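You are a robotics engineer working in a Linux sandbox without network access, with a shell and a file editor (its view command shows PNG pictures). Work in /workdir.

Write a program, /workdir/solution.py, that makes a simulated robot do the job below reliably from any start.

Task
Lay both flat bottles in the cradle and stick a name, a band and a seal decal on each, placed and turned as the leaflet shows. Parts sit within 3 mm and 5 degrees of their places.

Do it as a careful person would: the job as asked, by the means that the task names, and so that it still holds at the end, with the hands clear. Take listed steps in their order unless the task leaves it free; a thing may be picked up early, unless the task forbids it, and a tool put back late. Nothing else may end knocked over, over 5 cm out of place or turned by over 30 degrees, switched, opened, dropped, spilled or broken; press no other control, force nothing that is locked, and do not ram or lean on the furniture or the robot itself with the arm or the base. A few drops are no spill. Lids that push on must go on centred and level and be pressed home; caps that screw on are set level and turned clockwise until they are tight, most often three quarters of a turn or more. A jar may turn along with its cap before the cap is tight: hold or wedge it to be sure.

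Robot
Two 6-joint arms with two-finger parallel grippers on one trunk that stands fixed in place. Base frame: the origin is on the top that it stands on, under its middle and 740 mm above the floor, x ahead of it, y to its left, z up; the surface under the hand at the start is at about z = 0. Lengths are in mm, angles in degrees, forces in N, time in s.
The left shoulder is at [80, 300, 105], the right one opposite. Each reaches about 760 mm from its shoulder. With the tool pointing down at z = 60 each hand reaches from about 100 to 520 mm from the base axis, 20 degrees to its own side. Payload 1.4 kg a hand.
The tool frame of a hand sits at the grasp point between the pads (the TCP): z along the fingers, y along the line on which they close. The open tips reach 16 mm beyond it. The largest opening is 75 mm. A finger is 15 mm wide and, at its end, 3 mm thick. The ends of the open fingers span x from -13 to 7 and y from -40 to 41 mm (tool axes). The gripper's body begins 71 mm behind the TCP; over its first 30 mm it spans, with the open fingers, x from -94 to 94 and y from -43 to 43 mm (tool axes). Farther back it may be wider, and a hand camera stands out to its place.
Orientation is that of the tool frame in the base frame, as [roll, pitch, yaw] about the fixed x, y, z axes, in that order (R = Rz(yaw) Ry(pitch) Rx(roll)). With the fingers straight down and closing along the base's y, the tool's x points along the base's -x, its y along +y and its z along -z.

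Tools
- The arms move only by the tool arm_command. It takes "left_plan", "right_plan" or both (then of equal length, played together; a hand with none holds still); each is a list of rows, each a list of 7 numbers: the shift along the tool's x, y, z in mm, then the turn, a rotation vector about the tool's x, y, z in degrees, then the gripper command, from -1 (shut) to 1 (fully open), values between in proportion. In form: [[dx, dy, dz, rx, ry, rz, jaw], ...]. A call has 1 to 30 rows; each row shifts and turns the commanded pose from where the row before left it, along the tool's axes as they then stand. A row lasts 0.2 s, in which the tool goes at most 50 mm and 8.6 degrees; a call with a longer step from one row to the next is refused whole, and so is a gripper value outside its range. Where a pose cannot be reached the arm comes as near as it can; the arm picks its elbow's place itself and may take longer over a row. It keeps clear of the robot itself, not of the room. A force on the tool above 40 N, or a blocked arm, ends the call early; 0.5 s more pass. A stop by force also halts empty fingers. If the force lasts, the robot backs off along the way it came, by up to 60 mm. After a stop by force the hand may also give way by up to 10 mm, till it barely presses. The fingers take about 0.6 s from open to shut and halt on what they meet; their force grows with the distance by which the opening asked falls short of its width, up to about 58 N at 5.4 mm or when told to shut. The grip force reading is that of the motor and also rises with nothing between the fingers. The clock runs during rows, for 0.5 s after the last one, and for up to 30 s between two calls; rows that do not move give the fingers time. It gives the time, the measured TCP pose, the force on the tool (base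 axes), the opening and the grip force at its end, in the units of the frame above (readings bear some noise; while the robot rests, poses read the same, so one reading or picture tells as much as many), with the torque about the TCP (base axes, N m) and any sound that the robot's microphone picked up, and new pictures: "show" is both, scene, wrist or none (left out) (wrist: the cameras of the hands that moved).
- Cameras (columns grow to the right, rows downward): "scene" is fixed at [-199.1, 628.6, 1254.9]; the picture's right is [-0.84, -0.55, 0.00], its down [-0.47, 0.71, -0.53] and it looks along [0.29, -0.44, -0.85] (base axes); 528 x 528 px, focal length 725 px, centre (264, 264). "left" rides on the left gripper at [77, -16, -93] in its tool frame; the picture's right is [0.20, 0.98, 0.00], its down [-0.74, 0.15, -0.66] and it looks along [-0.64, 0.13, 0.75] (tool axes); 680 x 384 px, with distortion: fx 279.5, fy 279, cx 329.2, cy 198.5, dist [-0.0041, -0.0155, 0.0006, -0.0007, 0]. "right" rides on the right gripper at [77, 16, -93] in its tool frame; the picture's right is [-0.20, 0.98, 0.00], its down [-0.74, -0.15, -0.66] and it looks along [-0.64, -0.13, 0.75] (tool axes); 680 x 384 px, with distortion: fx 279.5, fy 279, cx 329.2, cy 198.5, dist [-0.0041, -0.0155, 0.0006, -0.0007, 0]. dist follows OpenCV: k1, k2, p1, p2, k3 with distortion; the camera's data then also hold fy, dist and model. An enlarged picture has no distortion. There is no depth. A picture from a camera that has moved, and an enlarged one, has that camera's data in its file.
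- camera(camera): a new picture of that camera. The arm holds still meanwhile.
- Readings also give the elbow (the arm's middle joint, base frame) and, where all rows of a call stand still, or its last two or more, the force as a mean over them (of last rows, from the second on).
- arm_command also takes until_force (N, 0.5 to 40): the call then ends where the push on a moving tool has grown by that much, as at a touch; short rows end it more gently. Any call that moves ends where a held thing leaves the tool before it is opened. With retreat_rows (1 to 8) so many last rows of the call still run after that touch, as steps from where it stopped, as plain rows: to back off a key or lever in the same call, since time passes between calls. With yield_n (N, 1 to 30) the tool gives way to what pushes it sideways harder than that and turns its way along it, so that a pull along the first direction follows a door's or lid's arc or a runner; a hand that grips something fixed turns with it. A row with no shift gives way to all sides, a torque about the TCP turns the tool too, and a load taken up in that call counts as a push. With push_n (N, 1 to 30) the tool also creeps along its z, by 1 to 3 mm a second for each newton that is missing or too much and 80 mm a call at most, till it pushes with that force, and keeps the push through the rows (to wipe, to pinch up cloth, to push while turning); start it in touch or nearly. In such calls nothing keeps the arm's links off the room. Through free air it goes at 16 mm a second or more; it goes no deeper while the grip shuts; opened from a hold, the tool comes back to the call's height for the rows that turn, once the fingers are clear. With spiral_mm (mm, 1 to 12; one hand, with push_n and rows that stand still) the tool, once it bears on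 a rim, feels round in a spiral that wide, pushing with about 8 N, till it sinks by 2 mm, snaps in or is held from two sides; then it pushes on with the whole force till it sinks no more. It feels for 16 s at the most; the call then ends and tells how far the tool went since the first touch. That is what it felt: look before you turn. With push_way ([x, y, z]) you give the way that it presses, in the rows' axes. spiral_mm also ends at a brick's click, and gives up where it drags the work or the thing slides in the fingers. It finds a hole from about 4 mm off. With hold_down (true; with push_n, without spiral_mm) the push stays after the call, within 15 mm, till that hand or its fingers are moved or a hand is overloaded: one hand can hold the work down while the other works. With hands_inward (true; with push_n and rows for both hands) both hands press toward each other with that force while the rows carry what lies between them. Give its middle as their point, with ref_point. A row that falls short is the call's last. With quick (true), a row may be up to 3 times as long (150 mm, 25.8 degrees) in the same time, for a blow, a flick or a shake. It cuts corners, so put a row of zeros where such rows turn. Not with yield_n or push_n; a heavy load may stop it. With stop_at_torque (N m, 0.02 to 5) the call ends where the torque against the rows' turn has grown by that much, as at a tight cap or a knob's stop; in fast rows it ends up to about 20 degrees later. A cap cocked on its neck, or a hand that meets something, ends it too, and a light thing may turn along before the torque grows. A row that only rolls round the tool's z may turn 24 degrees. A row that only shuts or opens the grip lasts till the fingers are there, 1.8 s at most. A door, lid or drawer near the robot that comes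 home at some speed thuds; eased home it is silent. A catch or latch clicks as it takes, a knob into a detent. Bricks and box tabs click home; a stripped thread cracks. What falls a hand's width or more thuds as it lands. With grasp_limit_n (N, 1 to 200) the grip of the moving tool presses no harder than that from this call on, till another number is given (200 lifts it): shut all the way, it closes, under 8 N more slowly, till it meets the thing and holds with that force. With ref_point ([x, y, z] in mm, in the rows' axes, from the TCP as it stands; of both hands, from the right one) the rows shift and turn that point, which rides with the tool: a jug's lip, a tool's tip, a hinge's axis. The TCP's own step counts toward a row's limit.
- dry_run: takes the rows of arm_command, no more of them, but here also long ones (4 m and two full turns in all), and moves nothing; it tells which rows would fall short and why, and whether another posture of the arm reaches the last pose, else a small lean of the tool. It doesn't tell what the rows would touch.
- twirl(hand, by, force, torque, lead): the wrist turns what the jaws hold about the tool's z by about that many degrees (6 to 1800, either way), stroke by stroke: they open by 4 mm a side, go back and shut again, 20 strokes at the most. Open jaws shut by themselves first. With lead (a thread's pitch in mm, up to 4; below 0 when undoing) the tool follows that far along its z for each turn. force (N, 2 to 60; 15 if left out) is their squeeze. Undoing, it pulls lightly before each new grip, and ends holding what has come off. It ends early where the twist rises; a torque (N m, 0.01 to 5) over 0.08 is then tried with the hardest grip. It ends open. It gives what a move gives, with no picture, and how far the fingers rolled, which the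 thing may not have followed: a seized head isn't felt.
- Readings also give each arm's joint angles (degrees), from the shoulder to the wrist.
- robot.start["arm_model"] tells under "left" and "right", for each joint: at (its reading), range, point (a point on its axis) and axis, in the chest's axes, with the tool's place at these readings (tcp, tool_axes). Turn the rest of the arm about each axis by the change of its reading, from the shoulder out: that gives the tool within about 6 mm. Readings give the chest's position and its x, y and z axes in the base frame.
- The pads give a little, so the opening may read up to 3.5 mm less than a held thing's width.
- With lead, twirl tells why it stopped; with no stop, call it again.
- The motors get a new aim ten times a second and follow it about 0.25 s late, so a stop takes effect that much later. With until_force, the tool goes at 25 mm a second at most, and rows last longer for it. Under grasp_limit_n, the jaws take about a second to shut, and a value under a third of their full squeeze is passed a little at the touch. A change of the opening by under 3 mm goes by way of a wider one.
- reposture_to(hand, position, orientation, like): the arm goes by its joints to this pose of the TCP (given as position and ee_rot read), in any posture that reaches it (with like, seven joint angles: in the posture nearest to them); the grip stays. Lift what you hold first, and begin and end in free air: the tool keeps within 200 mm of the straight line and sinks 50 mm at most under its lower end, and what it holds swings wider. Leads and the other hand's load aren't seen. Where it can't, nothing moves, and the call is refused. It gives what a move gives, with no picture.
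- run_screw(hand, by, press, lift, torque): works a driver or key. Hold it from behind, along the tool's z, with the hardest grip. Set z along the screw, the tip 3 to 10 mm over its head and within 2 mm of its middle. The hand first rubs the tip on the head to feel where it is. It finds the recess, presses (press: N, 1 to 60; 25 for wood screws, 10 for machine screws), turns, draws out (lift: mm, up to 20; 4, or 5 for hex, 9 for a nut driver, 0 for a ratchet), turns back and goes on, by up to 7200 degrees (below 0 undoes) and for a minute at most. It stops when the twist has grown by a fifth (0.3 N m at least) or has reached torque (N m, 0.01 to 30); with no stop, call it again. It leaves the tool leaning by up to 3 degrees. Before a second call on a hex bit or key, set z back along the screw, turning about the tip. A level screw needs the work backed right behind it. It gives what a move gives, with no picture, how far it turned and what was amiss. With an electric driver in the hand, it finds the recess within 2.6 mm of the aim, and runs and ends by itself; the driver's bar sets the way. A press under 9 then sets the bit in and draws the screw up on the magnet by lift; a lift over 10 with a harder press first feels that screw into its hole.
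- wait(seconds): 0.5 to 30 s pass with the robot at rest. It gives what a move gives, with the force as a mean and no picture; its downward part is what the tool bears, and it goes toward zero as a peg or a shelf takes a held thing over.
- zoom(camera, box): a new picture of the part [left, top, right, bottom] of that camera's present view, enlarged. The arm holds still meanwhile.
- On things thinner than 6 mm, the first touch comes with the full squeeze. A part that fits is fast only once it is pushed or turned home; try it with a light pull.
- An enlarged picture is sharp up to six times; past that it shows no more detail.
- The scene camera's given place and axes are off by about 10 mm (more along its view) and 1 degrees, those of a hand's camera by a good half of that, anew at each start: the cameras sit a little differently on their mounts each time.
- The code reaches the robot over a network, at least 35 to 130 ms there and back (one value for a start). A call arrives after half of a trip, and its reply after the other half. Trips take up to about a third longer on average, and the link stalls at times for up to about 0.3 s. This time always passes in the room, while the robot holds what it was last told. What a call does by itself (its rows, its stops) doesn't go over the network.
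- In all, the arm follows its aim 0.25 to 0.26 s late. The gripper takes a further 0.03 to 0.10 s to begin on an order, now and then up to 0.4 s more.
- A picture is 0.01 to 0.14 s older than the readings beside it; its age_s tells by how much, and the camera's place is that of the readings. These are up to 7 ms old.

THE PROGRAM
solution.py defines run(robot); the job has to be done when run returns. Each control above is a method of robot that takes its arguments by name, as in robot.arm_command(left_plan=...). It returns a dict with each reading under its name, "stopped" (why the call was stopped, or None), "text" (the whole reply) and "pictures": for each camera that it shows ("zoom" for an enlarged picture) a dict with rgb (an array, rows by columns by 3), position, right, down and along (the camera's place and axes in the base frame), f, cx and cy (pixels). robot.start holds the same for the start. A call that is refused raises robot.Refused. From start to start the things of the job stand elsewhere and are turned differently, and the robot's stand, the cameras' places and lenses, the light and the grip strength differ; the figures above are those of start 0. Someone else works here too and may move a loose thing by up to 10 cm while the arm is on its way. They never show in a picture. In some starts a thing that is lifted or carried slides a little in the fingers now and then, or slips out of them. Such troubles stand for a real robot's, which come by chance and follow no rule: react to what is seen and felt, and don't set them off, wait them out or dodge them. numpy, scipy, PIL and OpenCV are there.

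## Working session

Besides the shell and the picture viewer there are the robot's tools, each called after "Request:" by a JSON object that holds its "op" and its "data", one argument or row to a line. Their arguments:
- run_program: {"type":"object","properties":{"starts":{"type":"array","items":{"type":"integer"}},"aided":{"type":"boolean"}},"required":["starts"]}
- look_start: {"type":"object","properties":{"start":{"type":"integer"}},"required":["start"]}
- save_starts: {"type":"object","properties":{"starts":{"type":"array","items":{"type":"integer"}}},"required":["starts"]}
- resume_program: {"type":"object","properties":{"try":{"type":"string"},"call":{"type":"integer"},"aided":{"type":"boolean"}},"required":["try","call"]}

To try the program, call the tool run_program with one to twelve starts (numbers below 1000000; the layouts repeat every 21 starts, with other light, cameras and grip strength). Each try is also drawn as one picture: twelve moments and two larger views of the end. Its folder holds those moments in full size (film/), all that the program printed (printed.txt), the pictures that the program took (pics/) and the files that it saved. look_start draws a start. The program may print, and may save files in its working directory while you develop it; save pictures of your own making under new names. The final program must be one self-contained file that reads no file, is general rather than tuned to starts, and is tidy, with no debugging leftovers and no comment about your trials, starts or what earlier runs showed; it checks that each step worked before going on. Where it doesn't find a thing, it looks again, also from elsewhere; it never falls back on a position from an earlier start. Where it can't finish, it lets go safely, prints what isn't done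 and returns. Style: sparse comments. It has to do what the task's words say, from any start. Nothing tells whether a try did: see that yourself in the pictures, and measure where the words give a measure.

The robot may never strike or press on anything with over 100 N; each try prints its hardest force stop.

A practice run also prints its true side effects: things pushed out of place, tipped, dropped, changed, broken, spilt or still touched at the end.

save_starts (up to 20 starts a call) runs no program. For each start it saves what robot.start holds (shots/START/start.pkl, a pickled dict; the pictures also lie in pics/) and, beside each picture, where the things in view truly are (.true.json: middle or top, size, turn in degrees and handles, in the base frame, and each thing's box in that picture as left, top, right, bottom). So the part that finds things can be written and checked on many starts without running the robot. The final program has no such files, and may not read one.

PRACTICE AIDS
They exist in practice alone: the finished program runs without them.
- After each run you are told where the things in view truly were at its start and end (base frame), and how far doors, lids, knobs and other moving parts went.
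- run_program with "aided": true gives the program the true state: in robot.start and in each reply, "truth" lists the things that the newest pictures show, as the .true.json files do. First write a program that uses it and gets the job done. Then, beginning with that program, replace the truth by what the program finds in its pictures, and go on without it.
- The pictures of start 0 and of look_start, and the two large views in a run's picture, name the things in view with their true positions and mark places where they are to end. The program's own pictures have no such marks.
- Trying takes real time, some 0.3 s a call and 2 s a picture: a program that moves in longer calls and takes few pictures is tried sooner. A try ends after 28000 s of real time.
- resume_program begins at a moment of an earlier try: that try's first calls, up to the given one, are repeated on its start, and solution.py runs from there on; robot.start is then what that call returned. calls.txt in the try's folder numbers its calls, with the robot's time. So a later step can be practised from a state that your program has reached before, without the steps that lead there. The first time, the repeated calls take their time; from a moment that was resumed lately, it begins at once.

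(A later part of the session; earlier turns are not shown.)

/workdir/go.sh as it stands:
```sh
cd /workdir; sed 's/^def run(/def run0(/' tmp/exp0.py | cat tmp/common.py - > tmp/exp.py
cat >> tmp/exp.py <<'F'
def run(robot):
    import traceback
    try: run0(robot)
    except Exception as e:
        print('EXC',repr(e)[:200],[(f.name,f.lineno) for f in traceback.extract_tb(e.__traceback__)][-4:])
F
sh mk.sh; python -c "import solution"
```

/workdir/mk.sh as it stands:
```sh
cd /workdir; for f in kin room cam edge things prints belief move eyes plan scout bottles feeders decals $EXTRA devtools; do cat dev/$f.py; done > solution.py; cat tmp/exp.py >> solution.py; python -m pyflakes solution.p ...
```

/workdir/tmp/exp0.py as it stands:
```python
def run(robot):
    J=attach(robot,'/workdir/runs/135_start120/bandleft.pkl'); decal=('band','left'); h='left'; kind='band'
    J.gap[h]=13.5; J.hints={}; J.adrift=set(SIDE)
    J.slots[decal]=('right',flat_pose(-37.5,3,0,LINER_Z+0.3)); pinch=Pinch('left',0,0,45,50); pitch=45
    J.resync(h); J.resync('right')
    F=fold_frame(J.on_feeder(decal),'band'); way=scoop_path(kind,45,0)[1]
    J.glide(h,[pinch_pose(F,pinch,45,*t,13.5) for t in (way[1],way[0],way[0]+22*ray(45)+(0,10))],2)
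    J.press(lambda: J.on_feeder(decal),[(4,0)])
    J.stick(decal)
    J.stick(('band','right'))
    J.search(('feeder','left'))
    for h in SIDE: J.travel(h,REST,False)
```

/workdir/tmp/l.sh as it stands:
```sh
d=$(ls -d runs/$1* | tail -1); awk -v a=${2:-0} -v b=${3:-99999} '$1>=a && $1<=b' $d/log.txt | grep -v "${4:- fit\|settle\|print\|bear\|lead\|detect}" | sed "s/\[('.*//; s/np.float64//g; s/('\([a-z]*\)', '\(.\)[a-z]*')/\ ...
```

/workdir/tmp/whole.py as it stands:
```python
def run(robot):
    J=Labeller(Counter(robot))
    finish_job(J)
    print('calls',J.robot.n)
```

```bash
cd /workdir; sh tmp/l.sh 138 0 9999 ' fit\|settle\|print\|detect\|try\|lead\|stops so far' | cut -c1-130; d=$(ls -d runs/138*); cat $d/printed.txt
```

```text
581 dab right [ 0. 0. -1.] [-0.82 0.58 0. ]
589 bear [0.4, 1.1, 16.3] [-0. 1.3 -0.3 0.3 0.1 -0. ] 1
593 seat error left [-0.54 -0.23 0. 0.13]
596 measure r band-l 0.98 [ 0.55 -0.41 0.47] 1.0 true None 
596 pin 79 8
596 band-l 0.4 Pinch(hand='left', flip=0, skew=0, pick=45, lay=50) None
619 measure l band-l 0.8 [-1.35 -1. 0.66] -0.2 true None 
619 mend 0.8 0.7 -0.2 6.6 [0.3 0.9]
621 stand [-3.19 6.89] 7.134449840256602
623 measure l band-l 0.31 [-9.3 18.7 -0.09] 1.0 true None 
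625 lookout 26.42735461130502
642 bear [1.3, -0.2, 5.6] [ 2.5 2.5 -2. 0.8 -0.5 0.1] 1
644 measure r band-l 0.88 [-0.12 -0.51 0.37] -0.0 true ([2.0, 0.0], 0, 66.0, 0) 
644 pin 77 8
655 bear [-0.7, -0.7, 11.3] [ 2.1 -0.4 -1.4 -0.2 -0.6 -0.1] 1
655 let go [-4.48 5.31] 7.8 31 9 [-7.93 2.41] [[-8.6, 1.9], [-8.6, 1.9], [-8.6, 1.9], [-18.7, 1.6]]
665 measure r band-l 0.8 [-0.19 0.13 0.46] 1.0 true ([0.0, 0.0], 0, 60.0, 0) 
665 dab right [ 0. 0. -1.] [-1. 0.01 0. ]
671 bear [-0.9, -0.3, 14.7] [ 0. 0. -0.7 -0. 0.3 -0.2] 1
674 bear [-0.6, 1.0, 15.1] [-1.1 0.2 -0.6 -0.1 0.2 0. ] 1
677 bear [0.4, -0.3, 14.1] [-1.3 0.3 -0.9 -0. 0.2 0.1] 1
680 bear [0.1, 1.3, 14.9] [-0.1 0.2 -1. -0. 0.2 -0.2] 1
683 bear [1.1, 1.0, 15.4] [-0.2 0.3 -1.2 -0. 0.1 -0.1] 1
687 seat error right [-0.73 0.15 0. -0.2 ]
690 measure r band-r 0.94 [-0.12 -0.07 -0.03] 1.0 true None 
690 pin 52 12
690 band-r 5.634230042235174 Pinch(hand='left', flip=1, skew=0, pick=30, lay=50) None
716 measure l band-r 0.74 [-0.55 0.38 -0.32] -0.3 true None 
716 mend 0.74 1.4 -0.3 7.3 [0.1 0.9]
718 stand [-3.67 2.46] 4.40578084643056
720 measure l band-r 0.15 [0. 0. 0.] 0.0 true None 
722 lookout 42.16940288963352
724 loose 73 173 0.4 87 1.1
738 bear [0.4, -1.4, 5.3] [ 2.5 1.3 -2.1 0.3 -0.7 0.1] 1
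740 measure r band-r 0.87 [-0.67 -2.23 -0.7 ] 0.3 true ([1.0, -1.0], -1, 66.0, 0) 
740 now [-0.8 0.96 0.34 -0.01 -0.21 0.06] aim [-1.1 0. 0. 0. 0. 0. ]
745 bear [0.7, -0.5, 6.9] [ 0.9 1. -2. 0.3 -0.7 -0.1] 1
747 measure r band-r 0.86 [0.93 0.72 0.1 ] 0.4 true ([3.0, 1.0], 0, 66.0, 0) 
747 pin 55 13
752 loose 68 151 1.4 93 1.9
756 bear [0.9, 1.9, 9.2] [ 2.1 -2.6 -0.8 -1.1 -0.6 0.1] 1
756 let go [-3.58 3.81] 9.8 38 9 [-7.02 0.92] [[-7.3, 0.9], [-7.3, 0.9], [-7.3, 0.9], [-18.7, 0.9]]
765 measure l band-r 0.92 [0.59 1.4 0.86] 1.0 true ([1.0, 1.0], 1, 60.0, 0) 
765 dab left [-0. -0.21 -0.98] [ 0.01 0.98 -0.21]
771 bear [0.0, 0.2, 14.2] [ 2. 0.9 -1.6 0.3 -0.7 -0. ] 1
774 bear [0.6, 1.6, 14.0] [ 2.9 1.1 -2. 0.3 -0.7 -0. ] 1
777 bear [-0.7, 1.8, 13.0] [ 2.5 1.1 -2.8 0.5 -0.8 -0.1] 1
780 bear [-0.4, 1.0, 12.4] [ 2.2 1.1 -2.3 0.5 -0.8 -0.1] 1
783 bear [-0.9, 0.7, 13.1] [ 1.6 0.9 -1.7 0.4 -0.7 -0.1] 1
785 search feeder-l 0 []
787 loose 23 72 1.5 47 0.9
```

```bash
cd /workdir && cp tmp/whole.py tmp/exp0.py; sh go.sh; rm -rf dev_bak9; cp -r dev dev_bak9
```

```text
(no output)
```

Request:
{"op": "run_program", "data": {
  "starts": [125,141,133,132,126,127,128,129,130,131,134,135],
  "aided": false
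}}

```text
start 125: the program ran to its end; ended at 1488 s after 845 calls; force stops 0; side effects: none; picture: runs/139_start125/film.png
truly, at the start (base frame, mm): flat red bottle middle [264.0, 446.0, 17.0], turned -105.0 degrees; band decal middle [251.0, 342.0, 75.0], turned -15.0 degrees; name decal middle [246.0, 301.0, 75.0], turned -105.0 degrees; blue seal decal middle [228.0, 259.0, 75.0], turned -15.0 degrees; flat red bottle middle [294.0, -348.0, 17.0], turned -72.0 degrees; band decal middle [104.0, -142.0, 75.0], turned 11.0 degrees; name decal middle [117.0, -181.0, 75.0], turned -79.0 degrees; green seal decal middle [120.0, -226.0, 75.0], turned 11.0 degrees; decal feeder middle [276.0, 289.0, 38.0], turned -105.0 degrees; name decal carton middle [560.0, -290.0, 35.0], turned -87.0 degrees; leaflet middle [477.0, 133.0, 133.0], turned -96.0 degrees; seal decal carton middle [550.0, -465.0, 35.0], turned -95.0 degrees; decal squeegee middle [315.0, 40.0, 30.0], turned -90.0 degrees; decal feeder middle [150.0, -178.0, 38.0], turned -79.0 degrees
truly, at the end (base frame, mm): flat red bottle middle [167.0, 109.0, 43.0], turned -90.0 degrees; band decal middle [100.0, 109.0, 60.0], turned -91.0 degrees; name decal middle [147.0, 108.0, 60.0], turned -91.0 degrees; blue seal decal middle [198.0, 109.0, 60.0], turned -90.0 degrees; flat red bottle middle [169.0, -27.0, 43.0], turned -90.0 degrees; band decal middle [102.0, -28.0, 60.0], turned -91.0 degrees; name decal middle [147.0, -26.0, 60.0], turned -90.0 degrees; green seal decal middle [200.0, -28.0, 60.0], turned -90.0 degrees; seal decal carton middle [550.0, -465.0, 35.0], turned -95.0 degrees; decal feeder middle [274.0, 294.0, 38.0], turned -106.0 degrees; name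 decal carton middle [560.0, -290.0, 35.0], turned -87.0 degrees; orange roller middle [295.0, -868.0, 20.0], turned 0.0 degrees; decal feeder middle [162.0, -180.0, 38.0], turned -69.0 degrees; heel stop middle [165.0, -855.0, 39.0], turned -94.0 degrees; leaflet middle [477.0, 133.0, 133.0], turned -96.0 degrees
213 TROUBLE the feeder doesn't slide
Both bottles lie in the cradle with their three decals.
calls 845

start 141: the program ran to its end; ended at 1412 s after 787 calls; force stops 0; side effects: none; picture: runs/139_start141/film.png
truly, at the start (base frame, mm): flat red bottle middle [211.0, 353.0, 17.0], turned -115.0 degrees; band decal middle [122.0, 204.0, 75.0], turned 30.0 degrees; name decal middle [147.0, 171.0, 75.0], turned -60.0 degrees; blue seal decal middle [164.0, 129.0, 75.0], turned 30.0 degrees; flat red bottle middle [288.0, -381.0, 17.0], turned -120.0 degrees; band decal middle [292.0, -177.0, 75.0], turned -5.0 degrees; name decal middle [294.0, -218.0, 75.0], turned -95.0 degrees; green seal decal middle [284.0, -262.0, 75.0], turned -5.0 degrees; decal feeder middle [326.0, -224.0, 38.0], turned -95.0 degrees; name decal carton middle [560.0, -390.0, 35.0], turned -87.0 degrees; decal feeder middle [177.0, 184.0, 38.0], turned -60.0 degrees; decal squeegee middle [315.0, -60.0, 30.0], turned -90.0 degrees; leaflet middle [496.0, -4.0, 133.0], turned -91.0 degrees; seal decal carton middle [550.0, -565.0, 35.0], turned -95.0 degrees
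truly, at the end (base frame, mm): flat red bottle middle [169.0, 8.0, 43.0], turned -90.0 degrees; band decal middle [101.0, 9.0, 60.0], turned -90.0 degrees; name decal middle [147.0, 9.0, 60.0], turned -90.0 degrees; blue seal decal middle [197.0, 7.0, 60.0], turned -89.0 degrees; flat red bottle middle [168.0, -127.0, 43.0], turned -90.0 degrees; band decal middle [102.0, -127.0, 60.0], turned -90.0 degrees; name decal middle [147.0, -126.0, 60.0], turned -90.0 degrees; green seal decal middle [198.0, -128.0, 60.0], turned -89.0 degrees; seal decal carton middle [550.0, -565.0, 35.0], turned -95.0 degrees; name decal carton middle [560.0, -390.0, 35.0], turned -87.0 degrees; decal feeder middle [326.0, -224.0, 38.0], turned -95.0 degrees; decal feeder middle [177.0, 184.0, 38.0], turned -60.0 degrees
360 TROUBLE ('band', 'left') the right arm was stopped on its way
Both bottles lie in the cradle with their three decals.
calls 787

start 133: the program ran to its end; ended at 1553 s after 886 calls; force stops 0; side effects: none; picture: runs/139_start133/film.png
truly, at the start (base frame, mm): flat red bottle middle [345.0, 309.0, 17.0], turned -59.0 degrees; band decal middle [83.0, 162.0, 75.0], turned 35.0 degrees; name decal middle [112.0, 132.0, 75.0], turned -55.0 degrees; blue seal decal middle [133.0, 92.0, 75.0], turned 35.0 degrees; flat red bottle middle [247.0, -464.0, 17.0], turned -61.0 degrees; band decal middle [207.0, -276.0, 75.0], turned 37.0 degrees; name decal middle [237.0, -305.0, 75.0], turned -53.0 degrees; green seal decal middle [259.0, -344.0, 75.0], turned 37.0 degrees; decal feeder middle [264.0, -287.0, 38.0], turned -53.0 degrees; name decal carton middle [560.0, -390.0, 35.0], turned -87.0 degrees; decal squeegee middle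 [315.0, -60.0, 30.0], turned -90.0 degrees; decal feeder middle [140.0, 148.0, 38.0], turned -55.0 degrees; leaflet middle [485.0, -1.0, 133.0], turned -97.0 degrees; seal decal carton middle [550.0, -565.0, 35.0], turned -95.0 degrees
truly, at the end (base frame, mm): flat red bottle middle [167.0, 9.0, 43.0], turned -90.0 degrees; band decal middle [100.0, 8.0, 60.0], turned -90.0 degrees; name decal middle [145.0, 9.0, 60.0], turned -90.0 degrees; blue seal decal middle [133.0, 92.0, 75.0], turned 36.0 degrees; flat red bottle middle [169.0, -127.0, 43.0], turned -90.0 degrees; band decal middle [103.0, -128.0, 60.0], turned -90.0 degrees; name decal middle [148.0, -127.0, 60.0], turned -90.0 degrees; green seal decal middle [199.0, -128.0, 60.0], turned -90.0 degrees; seal decal carton middle [550.0, -565.0, 35.0], turned -95.0 degrees; decal feeder middle [269.0, -281.0, 38.0], turned -54.0 degrees; name decal carton middle [560.0, -390.0, 35.0], turned -87.0 degrees
681 TROUBLE ('seal', 'left') the left arm was stopped on its way
684 TROUBLE ('seal', 'left') the left arm was stopped on its way
687 TROUBLE ('seal', 'left') the left arm was stopped on its way
690 TROUBLE ('seal', 'left') the left arm was stopped on its way
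693 TROUBLE ('seal', 'left') the left arm was stopped on its way
696 TROUBLE ('seal', 'left') the left arm was stopped on its way
699 TROUBLE ('seal', 'left') the left arm was stopped on its way
702 TROUBLE ('seal', 'left') the left arm was stopped on its way
705 TROUBLE ('seal', 'left') the left arm was stopped on its way
708 TROUBLE ('seal', 'left') the left arm was stopped on its way
Trouble with the left seal: the left arm was stopped on its way
Not done: the left seal isn't in its place.
calls 886

start 132: the program ran to its end; ended at 1329 s after 779 calls; force stops 0; side effects: none; picture: runs/139_start132/film.png
truly, at the start (base frame, mm): flat red bottle middle [137.0, 461.0, 17.0], turned -76.0 degrees; band decal middle [273.0, 319.0, 75.0], turned -16.0 degrees; name decal middle [267.0, 278.0, 75.0], turned -106.0 degrees; flat red bottle middle [302.0, -356.0, 17.0], turned -75.0 degrees; band decal middle [211.0, -155.0, 75.0], turned 5.0 degrees; name decal middle [221.0, -196.0, 75.0], turned -85.0 degrees; green seal decal middle [219.0, -241.0, 75.0], turned 5.0 degrees; decal feeder middle [297.0, 266.0, 38.0], turned -106.0 degrees; name decal carton middle [560.0, -290.0, 35.0], turned -87.0 degrees; leaflet middle [504.0, 72.0, 133.0], turned -85.0 degrees; decal feeder middle [253.0, -196.0, 38.0], turned -85.0 degrees; decal squeegee middle [315.0, 40.0, 30.0], turned -90.0 degrees; seal decal carton middle [550.0, -465.0, 35.0], turned -95.0 degrees
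truly, at the end (base frame, mm): flat red bottle middle [168.0, 108.0, 43.0], turned -90.0 degrees; band decal middle [101.0, 108.0, 60.0], turned -89.0 degrees; name decal middle [147.0, 108.0, 60.0], turned -90.0 degrees; blue seal decal middle [198.0, 108.0, 60.0], turned -90.0 degrees; flat red bottle middle [167.0, -27.0, 43.0], turned -90.0 degrees; band decal middle [101.0, -27.0, 60.0], turned -90.0 degrees; name decal middle [146.0, -27.0, 60.0], turned -90.0 degrees; green seal decal middle [197.0, -26.0, 60.0], turned -90.0 degrees; seal decal carton middle [550.0, -465.0, 35.0], turned -95.0 degrees; decal feeder middle [297.0, 266.0, 38.0], turned -106.0 degrees; name decal carton middle [560.0, -290.0, 35.0], turned -87.0 degrees; decal feeder middle [256.0, -198.0, 38.0], turned -86.0 degrees; orange roller middle [295.0, -868.0, 20.0], turned 0.0 degrees; heel stop middle [165.0, -855.0, 39.0], turned -94.0 degrees
52 TROUBLE the bottle isn't where it was
52 TROUBLE the bottle isn't where it was
Both bottles lie in the cradle with their three decals.
calls 779

start 126: the program ran to its end; ended at 1220 s after 715 calls; force stops 0; side effects: none; picture: runs/139_start126/film.png
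truly, at the start (base frame, mm): flat red bottle middle [265.0, 335.0, 17.0], turned -60.0 degrees; band decal middle [239.0, 124.0, 75.0], turned 30.0 degrees; name decal middle [265.0, 91.0, 75.0], turned -60.0 degrees; blue seal decal middle [282.0, 49.0, 75.0], turned 30.0 degrees; flat red bottle middle [325.0, -428.0, 17.0], turned -90.0 degrees; band decal middle [217.0, -252.0, 75.0], turned -13.0 degrees; name decal middle [213.0, -293.0, 75.0], turned -103.0 degrees; green seal decal middle [197.0, -335.0, 75.0], turned -13.0 degrees; decal feeder middle [244.0, -303.0, 38.0], turned -103.0 degrees; decal squeegee middle [315.0, -60.0, 30.0], turned -90.0 degrees; leaflet middle [511.0, -38.0, 133.0], turned -97.0 degrees; decal feeder middle [294.0, 105.0, 38.0], turned -60.0 degrees; name decal carton middle [560.0, -390.0, 35.0], turned -87.0 degrees; seal decal carton middle [550.0, -565.0, 35.0], turned -95.0 degrees
truly, at the end (base frame, mm): flat red bottle middle [168.0, 9.0, 43.0], turned -90.0 degrees; band decal middle [102.0, 9.0, 60.0], turned -88.0 degrees; name decal middle [148.0, 9.0, 60.0], turned -90.0 degrees; blue seal decal middle [198.0, 8.0, 60.0], turned -90.0 degrees; flat red bottle middle [168.0, -127.0, 43.0], turned -90.0 degrees; band decal middle [99.0, -128.0, 60.0], turned -90.0 degrees; name decal middle [147.0, -127.0, 60.0], turned -90.0 degrees; green seal decal middle [197.0, -127.0, 60.0], turned -90.0 degrees; seal decal carton middle [550.0, -565.0, 35.0], turned -95.0 degrees; decal feeder middle [240.0, -306.0, 38.0], turned -104.0 degrees; name decal carton middle [560.0, -390.0, 35.0], turned -87.0 degrees
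220 TROUBLE look the right arm was stopped on its way
Both bottles lie in the cradle with their three decals.
calls 715

start 127: the program ran to its end; ended at 1247 s after 749 calls; force stops 0; side effects: none; picture: runs/139_start127/film.png
truly, at the start (base frame, mm): flat red bottle middle [241.0, 342.0, 17.0], turned -62.0 degrees; band decal middle [232.0, 172.0, 75.0], turned 37.0 degrees; name decal middle [261.0, 143.0, 75.0], turned -53.0 degrees; blue seal decal middle [283.0, 103.0, 75.0], turned 37.0 degrees; flat red bottle middle [241.0, -416.0, 17.0], turned -57.0 degrees; name decal middle [287.0, -233.0, 75.0], turned -104.0 degrees; green seal decal middle [270.0, -275.0, 75.0], turned -14.0 degrees; decal feeder middle [318.0, -244.0, 38.0], turned -104.0 degrees; decal feeder middle [289.0, 160.0, 38.0], turned -53.0 degrees; name decal carton middle [560.0, -340.0, 35.0], turned -87.0 degrees; leaflet middle [496.0, 77.0, 133.0], turned -97.0 degrees; seal decal carton middle [550.0, -515.0, 35.0], turned -95.0 degrees; decal squeegee middle [315.0, -10.0, 30.0], turned -90.0 degrees
truly, at the end (base frame, mm): flat red bottle middle [167.0, 58.0, 43.0], turned -90.0 degrees; band decal middle [100.0, 58.0, 60.0], turned -92.0 degrees; name decal middle [146.0, 57.0, 60.0], turned -90.0 degrees; blue seal decal middle [197.0, 58.0, 60.0], turned -90.0 degrees; flat red bottle middle [167.0, -77.0, 43.0], turned -90.0 degrees; band decal middle [101.0, -76.0, 60.0], turned -90.0 degrees; name decal middle [147.0, -78.0, 60.0], turned -90.0 degrees; green seal decal middle [197.0, -76.0, 60.0], turned -90.0 degrees; seal decal carton middle [550.0, -515.0, 35.0], turned -95.0 degrees; decal feeder middle [317.0, -246.0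, 38.0], turned -104.0 degrees; name decal carton middle [560.0, -340.0, 35.0], turned -87.0 degrees; decal feeder middle [289.0, 160.0, 38.0], turned -53.0 degrees; orange roller middle [295.0, -918.0, 20.0], turned 0.0 degrees
51 TROUBLE the bottle isn't where it was
51 TROUBLE the bottle isn't where it was
Both bottles lie in the cradle with their three decals.
calls 749

start 128: the program ran to its end; ended at 1493 s after 893 calls; force stops 0; side effects: none; picture: runs/139_start128/film.png
truly, at the start (base frame, mm): flat red bottle middle [293.0, 352.0, 17.0], turned -77.0 degrees; band decal middle [187.0, 242.0, 75.0], turned -37.0 degrees; name decal middle [167.0, 205.0, 75.0], turned -127.0 degrees; blue seal decal middle [135.0, 173.0, 75.0], turned -37.0 degrees; flat red bottle middle [167.0, -470.0, 17.0], turned -74.0 degrees; band decal middle [208.0, -270.0, 75.0], turned 14.0 degrees; name decal middle [224.0, -308.0, 75.0], turned -76.0 degrees; green seal decal middle [229.0, -353.0, 75.0], turned 14.0 degrees; decal feeder middle [256.0, -303.0, 38.0], turned -76.0 degrees; name decal carton middle [560.0, -390.0, 35.0], turned -87.0 degrees; decal feeder middle [191.0, 183.0, 38.0], turned -127.0 degrees; leaflet middle [488.0, -57.0, 133.0], turned -86.0 degrees; decal squeegee middle [315.0, -60.0, 30.0], turned -90.0 degrees; seal decal carton middle [550.0, -565.0, 35.0], turned -95.0 degrees
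truly, at the end (base frame, mm): flat red bottle middle [168.0, 9.0, 43.0], turned -90.0 degrees; band decal middle [101.0, 9.0, 60.0], turned -90.0 degrees; name decal middle [147.0, 10.0, 60.0], turned -90.0 degrees; blue seal decal middle [197.0, 8.0, 60.0], turned -90.0 degrees; flat red bottle middle [168.0, -128.0, 43.0], turned -90.0 degrees; band decal middle [100.0, -128.0, 60.0], turned -90.0 degrees; name decal middle [148.0, -127.0, 60.0], turned -90.0 degrees; green seal decal middle [199.0, -129.0, 60.0], turned -90.0 degrees; seal decal carton middle [550.0, -565.0, 35.0], turned -95.0 degrees; decal feeder middle [257.0, -302.0, 38.0], turned -76.0 degrees; name decal carton middle [560.0, -390.0, 35.0], turned -87.0 degrees; decal feeder middle [185.0, 186.0, 38.0], turned -128.0 degrees
56 TROUBLE the bottle isn't where it was
56 TROUBLE the bottle isn't where it was
Both bottles lie in the cradle with their three decals.
calls 893

start 129: the program ran to its end; ended at 1615 s after 955 calls; force stops 0; side effects: none; picture: runs/139_start129/film.png
truly, at the start (base frame, mm): flat red bottle middle [280.0, 294.0, 17.0], turned -98.0 degrees; band decal middle [129.0, 201.0, 75.0], turned 9.0 degrees; name decal middle [142.0, 161.0, 75.0], turned -81.0 degrees; blue seal decal middle [143.0, 116.0, 75.0], turned 9.0 degrees; flat red bottle middle [299.0, -386.0, 17.0], turned -103.0 degrees; band decal middle [274.0, -153.0, 75.0], turned -24.0 degrees; name decal middle [263.0, -193.0, 75.0], turned -114.0 degrees; green seal decal middle [239.0, -231.0, 75.0], turned -24.0 degrees; decal feeder middle [291.0, -209.0, 38.0], turned -114.0 degrees; name decal carton middle [560.0, -390.0, 35.0], turned -87.0 degrees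; decal feeder middle [174.0, 163.0, 38.0], turned -81.0 degrees; decal squeegee middle [315.0, -60.0, 30.0], turned -90.0 degrees; leaflet middle [502.0, -46.0, 133.0], turned -86.0 degrees; seal decal carton middle [550.0, -565.0, 35.0], turned -95.0 degrees
truly, at the end (base frame, mm): flat red bottle middle [169.0, 9.0, 43.0], turned -90.0 degrees; band decal middle [100.0, 9.0, 60.0], turned -91.0 degrees; name decal middle [147.0, 7.0, 60.0], turned -90.0 degrees; blue seal decal middle [198.0, 9.0, 60.0], turned -91.0 degrees; flat red bottle middle [169.0, -127.0, 43.0], turned -90.0 degrees; band decal middle [103.0, -127.0, 60.0], turned -91.0 degrees; name decal middle [147.0, -127.0, 60.0], turned -90.0 degrees; green seal decal middle [199.0, -126.0, 60.0], turned -90.0 degrees; seal decal carton middle [550.0, -565.0, 35.0], turned -95.0 degrees; name decal carton middle [560.0, -390.0, 35.0], turned -87.0 degrees; decal feeder middle [291.0, -206.0, 38.0], turned -115.0 degrees; decal feeder middle [192.0, 165.0, 38.0], turned -97.0 degrees
211 TROUBLE the feeder doesn't slide
220 TROUBLE the left arm was stopped on its way
244 TROUBLE the feeder doesn't slide
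269 TROUBLE the feeder doesn't slide
894 TROUBLE the feeder doesn't slide
Both bottles lie in the cradle with their three decals.
calls 955

start 130: the program ran to its end; ended at 1356 s after 796 calls; force stops 0; side effects: none; picture: runs/139_start130/film.png
truly, at the start (base frame, mm): flat red bottle middle [314.0, 345.0, 17.0], turned -78.0 degrees; band decal middle [194.0, 223.0, 75.0], turned -4.0 degrees; name decal middle [197.0, 182.0, 75.0], turned -94.0 degrees; blue seal decal middle [187.0, 138.0, 75.0], turned -4.0 degrees; flat red bottle middle [270.0, -455.0, 17.0], turned -71.0 degrees; band decal middle [266.0, -183.0, 75.0], turned -7.0 degrees; name decal middle [267.0, -225.0, 75.0], turned -97.0 degrees; green seal decal middle [255.0, -269.0, 75.0], turned -7.0 degrees; decal feeder middle [299.0, -232.0, 38.0], turned -97.0 degrees; name decal carton middle [560.0, -390.0, 35.0], turned -87.0 degrees; decal feeder middle [229.0, 176.0, 38.0], turned -94.0 degrees; leaflet middle [512.0, -58.0, 133.0], turned -87.0 degrees; seal decal carton middle [550.0, -565.0, 35.0], turned -95.0 degrees
truly, at the end (base frame, mm): flat red bottle middle [169.0, 8.0, 43.0], turned -90.0 degrees; band decal middle [102.0, 8.0, 60.0], turned -90.0 degrees; name decal middle [148.0, 9.0, 60.0], turned -90.0 degrees; blue seal decal middle [198.0, 8.0, 60.0], turned -90.0 degrees; flat red bottle middle [168.0, -127.0, 43.0], turned -90.0 degrees; band decal middle [100.0, -126.0, 60.0], turned -90.0 degrees; name decal middle [149.0, -128.0, 60.0], turned -90.0 degrees; green seal decal middle [199.0, -127.0, 60.0], turned -90.0 degrees; seal decal carton middle [550.0, -565.0, 35.0], turned -95.0 degrees; name decal carton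 middle [560.0, -390.0, 35.0], turned -87.0 degrees; decal feeder middle [296.0, -229.0, 38.0], turned -96.0 degrees; decal feeder middle [228.0, 180.0, 38.0], turned -95.0 degrees
Both bottles lie in the cradle with their three decals.
calls 796

start 131: the program ran to its end; ended at 1290 s after 742 calls; force stops 0; side effects: none; picture: runs/139_start131/film.png
truly, at the start (base frame, mm): flat red bottle middle [250.0, 411.0, 17.0], turned -102.0 degrees; band decal middle [253.0, 213.0, 75.0], turned 6.0 degrees; name decal middle [263.0, 173.0, 75.0], turned -84.0 degrees; blue seal decal middle [262.0, 128.0, 75.0], turned 6.0 degrees; flat red bottle middle [214.0, -400.0, 17.0], turned -76.0 degrees; band decal middle [170.0, -208.0, 75.0], turned 3.0 degrees; name decal middle [178.0, -248.0, 75.0], turned -87.0 degrees; green seal decal middle [175.0, -293.0, 75.0], turned 3.0 degrees; decal feeder middle [296.0, 174.0, 38.0], turned -84.0 degrees; name decal carton middle [560.0, -340.0, 35.0], turned -87.0 degrees; decal feeder middle [211.0, -250.0, 38.0], turned -87.0 degrees; leaflet middle [508.0, 80.0, 133.0], turned -96.0 degrees; seal decal carton middle [550.0, -515.0, 35.0], turned -95.0 degrees; decal squeegee middle [315.0, -10.0, 30.0], turned -90.0 degrees
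truly, at the end (base frame, mm): flat red bottle middle [167.0, 59.0, 43.0], turned -90.0 degrees; band decal middle [101.0, 59.0, 60.0], turned -89.0 degrees; name decal middle [148.0, 58.0, 60.0], turned -89.0 degrees; blue seal decal middle [197.0, 59.0, 60.0], turned -90.0 degrees; flat red bottle middle [169.0, -77.0, 43.0], turned -90.0 degrees; band decal middle [102.0, -77.0, 60.0], turned -90.0 degrees; name decal middle [147.0, -78.0, 60.0], turned -91.0 degrees; green seal decal middle [200.0, -77.0, 60.0], turned -90.0 degrees; seal decal carton middle [550.0, -515.0, 35.0], turned -95.0 degrees; name decal carton middle [560.0, -340.0, 35.0], turned -87.0 degrees; decal feeder middle [212.0, -253.0, 38.0], turned -89.0 degrees; decal feeder middle [296.0, 174.0, 38.0], turned -84.0 degrees; orange roller middle [295.0, -918.0, 20.0], turned 0.0 degrees
Both bottles lie in the cradle with their three decals.
calls 742

start 134: the program ran to its end; ended at 1554 s after 877 calls; force stops 0; side effects: none; picture: runs/139_start134/film.png
truly, at the start (base frame, mm): flat red bottle middle [241.0, 347.0, 17.0], turned -65.0 degrees; band decal middle [231.0, 229.0, 75.0], turned 11.0 degrees; name decal middle [244.0, 190.0, 75.0], turned -79.0 degrees; blue seal decal middle [246.0, 145.0, 75.0], turned 11.0 degrees; flat red bottle middle [356.0, -270.0, 17.0], turned -64.0 degrees; band decal middle [117.0, -165.0, 75.0], turned 1.0 degrees; name decal middle [123.0, -206.0, 75.0], turned -89.0 degrees; green seal decal middle [118.0, -251.0, 75.0], turned 1.0 degrees; decal feeder middle [277.0, 193.0, 38.0], turned -79.0 degrees; name decal carton middle [560.0, -290.0, 35.0], turned -87.0 degrees; seal decal carton middle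 [550.0, -465.0, 35.0], turned -95.0 degrees; decal feeder middle [156.0, -208.0, 38.0], turned -89.0 degrees; decal squeegee middle [315.0, 40.0, 30.0], turned -90.0 degrees; leaflet middle [448.0, 37.0, 133.0], turned -89.0 degrees
truly, at the end (base frame, mm): flat red bottle middle [168.0, 109.0, 43.0], turned -90.0 degrees; band decal middle [102.0, 108.0, 60.0], turned -91.0 degrees; name decal middle [147.0, 109.0, 60.0], turned -90.0 degrees; blue seal decal middle [198.0, 108.0, 60.0], turned -90.0 degrees; flat red bottle middle [168.0, -28.0, 43.0], turned -90.0 degrees; band decal middle [100.0, -29.0, 60.0], turned -90.0 degrees; name decal middle [148.0, -28.0, 60.0], turned -90.0 degrees; green seal decal middle [198.0, -29.0, 60.0], turned -90.0 degrees; seal decal carton middle [550.0, -465.0, 35.0], turned -95.0 degrees; decal feeder middle [281.0, 203.0, 38.0], turned -74.0 degrees; name decal carton middle [560.0, -290.0, 35.0], turned -87.0 degrees; decal feeder middle [172.0, -222.0, 38.0], turned -81.0 degrees; orange roller middle [295.0, -868.0, 20.0], turned 0.0 degrees; heel stop middle [165.0, -855.0, 39.0], turned -94.0 degrees; orange roller middle [295.0, -926.0, 20.0], turned 0.0 degrees
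215 TROUBLE the feeder doesn't slide
237 TROUBLE the feeder doesn't slide
847 TROUBLE the feeder doesn't slide
Both bottles lie in the cradle with their three decals.
calls 877

start 135: the program ran to its end; ended at 1693 s after 978 calls; force stops 0; side effects: none; picture: runs/139_start135/film.png
truly, at the start (base frame, mm): flat red bottle middle [248.0, 301.0, 17.0], turned -88.0 degrees; band decal middle [121.0, 226.0, 75.0], turned -2.0 degrees; name decal middle [125.0, 185.0, 75.0], turned -92.0 degrees; blue seal decal middle [118.0, 140.0, 75.0], turned -2.0 degrees; flat red bottle middle [318.0, -441.0, 17.0], turned -92.0 degrees; band decal middle [278.0, -254.0, 75.0], turned -17.0 degrees; name decal middle [272.0, -295.0, 75.0], turned -107.0 degrees; green seal decal middle [253.0, -336.0, 75.0], turned -17.0 degrees; decal feeder middle [302.0, -307.0, 38.0], turned -107.0 degrees; name decal carton middle [560.0, -390.0, 35.0], turned -87.0 degrees; decal squeegee middle [315.0, -60.0, 30.0], turned -90.0 degrees; decal feeder middle [158.0, 181.0, 38.0], turned -92.0 degrees; leaflet middle [530.0, -30.0, 133.0], turned -88.0 degrees; seal decal carton middle [550.0, -565.0, 35.0], turned -95.0 degrees
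truly, at the end (base frame, mm): flat red bottle middle [169.0, 8.0, 43.0], turned -90.0 degrees; band decal middle [103.0, 10.0, 60.0], turned -90.0 degrees; name decal middle [148.0, 10.0, 60.0], turned -90.0 degrees; blue seal decal middle [201.0, 8.0, 60.0], turned -90.0 degrees; flat red bottle middle [168.0, -127.0, 43.0], turned -90.0 degrees; band decal middle [100.0, -127.0, 60.0], turned -90.0 degrees; name decal middle [148.0, -128.0, 60.0], turned -90.0 degrees; green seal decal middle [199.0, -127.0, 60.0], turned -90.0 degrees; seal decal carton middle [550.0, -565.0, 35.0], turned -95.0 degrees; decal feeder middle [302.0, -310.0, 38.0], turned -107.0 degrees; name decal carton middle [560.0, -390.0, 35.0], turned -87.0 degrees; decal feeder middle [184.0, 169.0, 38.0], turned -109.0 degrees
892 TROUBLE the feeder doesn't slide
Both bottles lie in the cradle with their three decals.
calls 978
```

```bash
cd /workdir; grep TEXT runs/139_*/log.txt | grep -v "stops so far" | cut -c1-420 | head -60
```

```text
runs/139_start125/log.txt:210 TEXT stopped in row 4 (left hand): the arm was blocked (hand on something outside); the commanded pose is now the measured one
runs/139_start126/log.txt:218 TEXT right hand out of reach, approached as far as the arm can: row 23 (row 23: the arm can't take that pose from this posture; short by 4.0 mm and 1.0 degrees)
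runs/139_start129/log.txt:208 TEXT stopped in row 4 (right hand): the arm was blocked (hand on something outside); the commanded pose is now the measured one
runs/139_start129/log.txt:218 TEXT left hand out of reach, approached as far as the arm can: row 13 (row 13: the arm would meet the robot's body; short by 7.0 mm and 2.0 degrees)
runs/139_start129/log.txt:241 TEXT stopped in row 4 (right hand): the arm was blocked (hand on something outside); the commanded pose is now the measured one
runs/139_start129/log.txt:266 TEXT stopped in row 4 (right hand): the arm was blocked (hand on something outside); the commanded pose is now the measured one
runs/139_start129/log.txt:890 TEXT left hand out of reach, approached as far as the arm can: row 3 (row 3: the arm would meet the robot's body; short by 7.0 mm and 1.0 degrees)
runs/139_start133/log.txt:218 TEXT stopped in row 11 (right hand): the held thing left the tool; the commanded pose is now the measured one
runs/139_start133/log.txt:232 TEXT stopped in row 19 (right hand): the held thing left the tool; the commanded pose is now the measured one
runs/139_start133/log.txt:679 TEXT left hand out of reach, approached as far as the arm can: row 3 (row 3: the arm would meet the robot's body; short by 5.0 mm and 7.0 degrees)
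runs/139_start133/log.txt:682 TEXT left hand out of reach, approached as far as the arm can: row 3 (row 3: the arm would meet the robot's body; short by 5.0 mm and 7.0 degrees)
runs/139_start133/log.txt:685 TEXT left hand out of reach, approached as far as the arm can: row 3 (row 3: the arm would meet the robot's body; short by 6.0 mm and 7.0 degrees)
runs/139_start133/log.txt:688 TEXT left hand out of reach, approached as far as the arm can: row 3 (row 3: the arm would meet the robot's body; short by 6.0 mm and 6.0 degrees)
runs/139_start133/log.txt:691 TEXT left hand out of reach, approached as far as the arm can: row 3 (row 3: the arm would meet the robot's body; short by 6.0 mm and 7.0 degrees)
runs/139_start133/log.txt:694 TEXT left hand out of reach, approached as far as the arm can: row 3 (row 3: the arm would meet the robot's body; short by 5.0 mm and 7.0 degrees)
runs/139_start133/log.txt:697 TEXT left hand out of reach, approached as far as the arm can: row 3 (row 3: the arm would meet the robot's body; short by 5.0 mm and 7.0 degrees)
runs/139_start133/log.txt:700 TEXT left hand out of reach, approached as far as the arm can: row 3 (row 3: the arm would meet the robot's body; short by 7.0 mm and 8.0 degrees)
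runs/139_start133/log.txt:703 TEXT left hand out of reach, approached as far as the arm can: row 3 (row 3: the arm would meet the robot's body; short by 5.0 mm and 6.0 degrees)
runs/139_start133/log.txt:706 TEXT left hand out of reach, approached as far as the arm can: row 3 (row 3: the arm would meet the robot's body; short by 6.0 mm and 7.0 degrees)
runs/139_start133/log.txt:725 TEXT left hand out of reach, approached as far as the arm can: row 5 (row 5: the arm can't take that pose from this posture; short by 7.0 mm and 1.0 degrees)
runs/139_start133/log.txt:726 TEXT left hand out of reach, approached as far as the arm can: row 4 (row 4: the arm can't take that pose from this posture; short by 30.0 mm and 5.0 degrees)
runs/139_start134/log.txt:212 TEXT stopped in row 4 (left hand): the arm was blocked (hand on something outside); the commanded pose is now the measured one
runs/139_start134/log.txt:234 TEXT stopped in row 4 (left hand): the arm was blocked (hand on something outside); the commanded pose is now the measured one
runs/139_start134/log.txt:843 TEXT right hand out of reach, approached as far as the arm can: row 3 (row 3: the arm would meet the robot's body; short by 5.0 mm and 2.0 degrees)
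runs/139_start135/log.txt:888 TEXT left hand out of reach, approached as far as the arm can: row 2 (row 2: the arm would meet the robot's body; short by 5.0 mm and 1.0 degrees)
runs/139_start141/log.txt:359 TEXT the right forearm leant on something, up to 5 N
runs/139_start141/log.txt:360 TEXT the right forearm leant on something, up to 7 N
```

```bash
cd /workdir; cat dev/move.py
```

```text
# ---------------------------------------------------------------- moving the arms

TIP = np.array([-1.0, 0.0, 16.0])
DROOP = np.array([0.0, -0.06, -0.1, -0.02, 0.0, 0.0])
STIFFNESS = np.array([80.0, 80.0, 80.0, 10.0, 10.0, 10.0])  # N m per radian
JOINT_SETS = [list(c) for n in (1, 2, 3, 4, 6) for c in itertools.combinations(range(6), n)]


class Trouble(Exception):
    pass


def read_pose(reply, hand):
    R = Rotation.from_euler("xyz", reply[hand + "_ee_rot"], degrees=True).as_matrix()
    return pose(R, reply[hand + "_position"])


def read_joints(reply, hand):
    q = np.delete(np.array(reply[hand + "_joint angles"], float), 2)
    solved = inverse(hand, read_pose(reply, hand))
    return q if solved is None or np.abs(solved - q).max() > 0.5 else (q + solved) / 2


def slack(hand, q):
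    """How far each joint trails its command."""
    return (0.23, 0.21, 0.2, 0.55, 0.48, 0.34) + (0, 0.066, 0.06, 0, 0, 0) * np.abs(gravity_torque(hand, q))


def tip_error(now, goal):
    turn = untwist(pose(goal[:3, :3] @ now[:3, :3].T))[3:]
    return np.r_[apply(goal, TIP) - apply(now, TIP), turn]


def bearing(hand, q, force):
    """The command under which the fingertips push with a force where they stand."""
    J = np.array([tip_error(forward(hand, q), forward(hand, q + e * 0.01))[:3] * 100 for e in np.eye(6)])
    give = np.degrees(np.degrees(J @ force / 1000) / STIFFNESS)
    return np.clip(q + give + np.tanh(give / 0.3) * slack(hand, q), LIMITS[:, 0] + 0.3, LIMITS[:, 1] - 0.3)


def shifted(T, x=0.0, y=0.0, z=0.0):
    return pose(None, (x, y, z)) @ T


class Arms:
    """Keeps track of both arms' commands and brings the tools to true poses."""

    def __init__(self, robot):
        self.robot, self.reply = robot, robot.start
        self.cmd = {h: self.q(h) for h in SIDE}
        self.gap = {h: self.opening(h) for h in SIDE}
        self.adrift = set(SIDE)
        self.lens = {h: View(robot.start["pictures"][h]) for h in SIDE}
        self.belief = Belief({h: inv(read_pose(self.reply, h)) @ self.lens[h].told for h in SIDE})

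    def q(self, h):
        return read_joints(self.reply, h)

    def opening(self, h):
        return self.reply[h + "_finger_gap"]

    def stance(self, h):
        return Stance(h, self.q(h), self.cmd[h] - self.q(h), self.opening(h))

    def tool(self, h):
        return self.belief.tool(self.stance(h))

    def rows(self, h, start, plan, gaps):
        """Rows as the robot rounds them, and the command that they truly lead to."""
        aim, rows = forward(h, start), []
        for q, gap in zip(plan, gaps):
            v = untwist(inv(aim) @ forward(h, q))
            v = np.r_[v[:3].round(1), v[3:].round(2)]
            aim = aim @ twist(v)
            rows.append([*map(float, v), float(min(1.0, gap / 37.5 - 1))])
        end = inverse(h, aim)
        return rows, plan[-1] if end is None or np.abs(end - plan[-1]).max() > 0.5 else end

    def divided(self, h, a, b, mm):
        """Joint commands from a to b, in steps that fit into a row."""
        for n in itertools.count(int(np.abs(b - a).max() / 8) + 1):
            qs = [a + (b - a) * k / n for k in range(1, n + 1)]
            steps = np.array(self.rows(h, a, qs, [0] * n)[0])
            if np.linalg.norm(steps[:, :3], axis=1).max() < mm and np.linalg.norm(steps[:, 3:6], axis=1).max() < 8.2:
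                return qs

    def send(self, h, way, gaps=None, mm=35.0, **options):
        """Plays joint commands, at least one row for each; tells whether the arm went through with them.

        The robot may take a bending decal for one that has left the fingers, so that stop doesn't end the move."""
        legs = zip([self.cmd[h], *way], way, [self.gap[h]] * len(way) if gaps is None else gaps)
        plan, gaps = zip(*[(q, gap) for a, b, gap in legs for q in self.divided(h, a, b, mm)])
        before, done, pinching = self.q(h), True, self.opening(h) < 3
        for k in range(0, len(plan), 30):
            rows, self.cmd[h] = self.rows(h, self.cmd[h], plan[k:k + 30], gaps[k:k + 30])
            self.reply = self.robot.arm_command(**{h + "_plan": rows}, **options)
            self.gap[h] = gaps[k + len(rows) - 1]
            if self.reply["stopped"] or re.search("out of reach|leant on", self.reply["text"]):
                note("stopped:", self.reply["stopped"] or "text")
                self.cmd[h], done = self.q(h), False
                self.adrift.add(h)
                alarm = re.search(r"row (\d+).*left the tool", self.reply["stopped"] or "")
                if alarm and pinching:
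                    k += max(int(alarm[1]), 1)
                    done = k >= len(plan) or self.send(h, plan[k:] + plan[-1:], gaps[k:] + gaps[-1:], mm, **options)
                break
        self.belief.moved(h, np.abs(self.q(h) - before).max())
        return done

    def grip(self, h, gap, **options):
        self.send(h, [self.cmd[h]], [gap], **options)

    def resync(self, h):
        """Rows are relative, so stops and rounding lead the command astray; this sets it anew as an absolute pose."""
        T = forward(h, self.cmd[h])
        position, angles = T[:3, 3].round(), Rotation.from_matrix(T[:3, :3]).as_euler("xyz", degrees=True).round(1)
        q = inverse(h, pose(Rotation.from_euler("xyz", angles, degrees=True).as_matrix(), position))
        if q is None:
            return
        try:
            self.reply = self.robot.reposture_to(hand=h, position=position.tolist(), orientation=angles.tolist(),
                                                 like=np.insert(q, 2, 0).tolist())
            self.cmd[h] = q
            self.adrift.discard(h)
        except self.robot.Refused:
            pass

    def follow(self, h, way, mm=35.0):
        """Goes along a path that is straight in the joints."""
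        done = self.send(h, way[1:] + way[-1:], mm=mm)
        if done and h in self.adrift:
            self.resync(h)
        return done

    def glide(self, h, targets, mm=5.0, beyond=0.0):
        """Goes in straight lines through true poses, each joint led by its slack and at most `beyond` its limit."""
        A, at, cmd, plan = self.tool(h), self.q(h), self.cmd[h], []
        for T in targets:
            v = untwist(inv(A) @ T)
            n = int(max(np.linalg.norm(v[:3]) / mm, np.linalg.norm(v[3:]) / 4)) + 1
            for k in range(1, n + 1):
                q = self.belief.joints(h, A @ twist(v * k / n), cmd - at)
                if joint_room(q) < 0.3 - beyond or np.abs(q - at).max() > 25:
                    raise Trouble("a pose is out of reach")
                moving = np.abs(q - at) > 0.15
                cmd = np.where(moving, q + np.sign(q - at) * slack(h, q) + DROOP, cmd)
                at = np.where(moving, q, at)
                plan.append(np.clip(cmd, LIMITS[:, 0] + 0.3, LIMITS[:, 1] - 0.3))
            A = T
        return self.send(h, plan + plan[-1:])

    def settle(self, h, T, tol=0.9, tries=8, care=(1, 1, 1)):
        """Nudges as few joints as will do, since each one moves in small jerks. Gives the tip's distance.

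        Care: how much a miss counts along each of the tool's axes."""
        weight = np.diag([1, 1, 1, 0.55, 0.55, 0.55])
        weight[:3, :3] = np.diag(care) @ T[:3, :3].T
        for left in range(tries, -1, -1):
            miss = weight @ tip_error(self.tool(h), T)
            off = np.linalg.norm(miss[:3])
            note("    try", miss.round(1))
            if not left or off > 15 or (off < tol and np.linalg.norm(miss[3:]) < 0.85 / min(care)):
                note("  settle", tries - left, miss.round(1))
                return off
            q, best = self.q(h), (np.inf, None)
            J = np.array([weight @ tip_error(forward(h, q), forward(h, q + e * 0.01)) * 100 for e in np.eye(6)]).T
            for joints in JOINT_SETS:
                A, step = J[:, joints], np.zeros(6)
                step[joints] = np.linalg.solve(A.T @ A + 0.05 * np.eye(len(joints)), A.T @ miss)
                cost = np.sum((J @ step - miss) ** 2) + 0.13 ** 2 * np.sum(A ** 2)
                if cost < best[0] and np.abs(step[joints]).min() > 0.12 and joint_room(q + step) > 1.1:
                    best = cost, step
            if best[1] is None:
                return off
            step, lag, play = best[1], self.cmd[h] - q - DROOP, slack(h, q)
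            lead = np.maximum(play, np.sign(step) * lag - 0.5 * np.abs(step)) * np.sign(step)
            cmd = q + DROOP + np.where(step != 0, step + lead, np.clip(lag, -0.6 * play, 0.6 * play))
            if not self.send(h, [cmd, cmd]):
                return off

    def bear(self, h, newtons):
        """Presses the fingertips down, less hard where the command would lie too far off. Tells if they meet anything."""
        q = self.q(h)
        give = bearing(h, q, (0, 0, -newtons)) - q
        share = min(1, 72 / np.linalg.norm((forward(h, q + give) - forward(h, q))[:3, 3]))
        n = int(share * np.abs(give).max() / 2) + 3
        self.send(h, [q + share * give * min(k / n, 1) for k in range(1, n + 4)])
        note("  bear", self.reply[h + "_ft_force"], tip_error(forward(h, q), forward(h, self.q(h))).round(1), share)
        return self.reply[h + "_ft_force"][2] > 0.58 * share * newtons

    def ease(self, h):
        q, give = self.q(h), self.cmd[h] - self.q(h)
        n = int(np.abs(give).max() / 2) + 3
        self.send(h, [q + give * k / n for k in range(n - 1, -1, -1)])
        if h in self.adrift:
            self.resync(h)

    def reach(self, h, T, mm=5.0, tol=0.9, tries=8):
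        if not self.glide(h, [T], mm):
            raise Trouble("the %s arm was stopped" % h)
        return self.settle(h, T, tol, tries)
```

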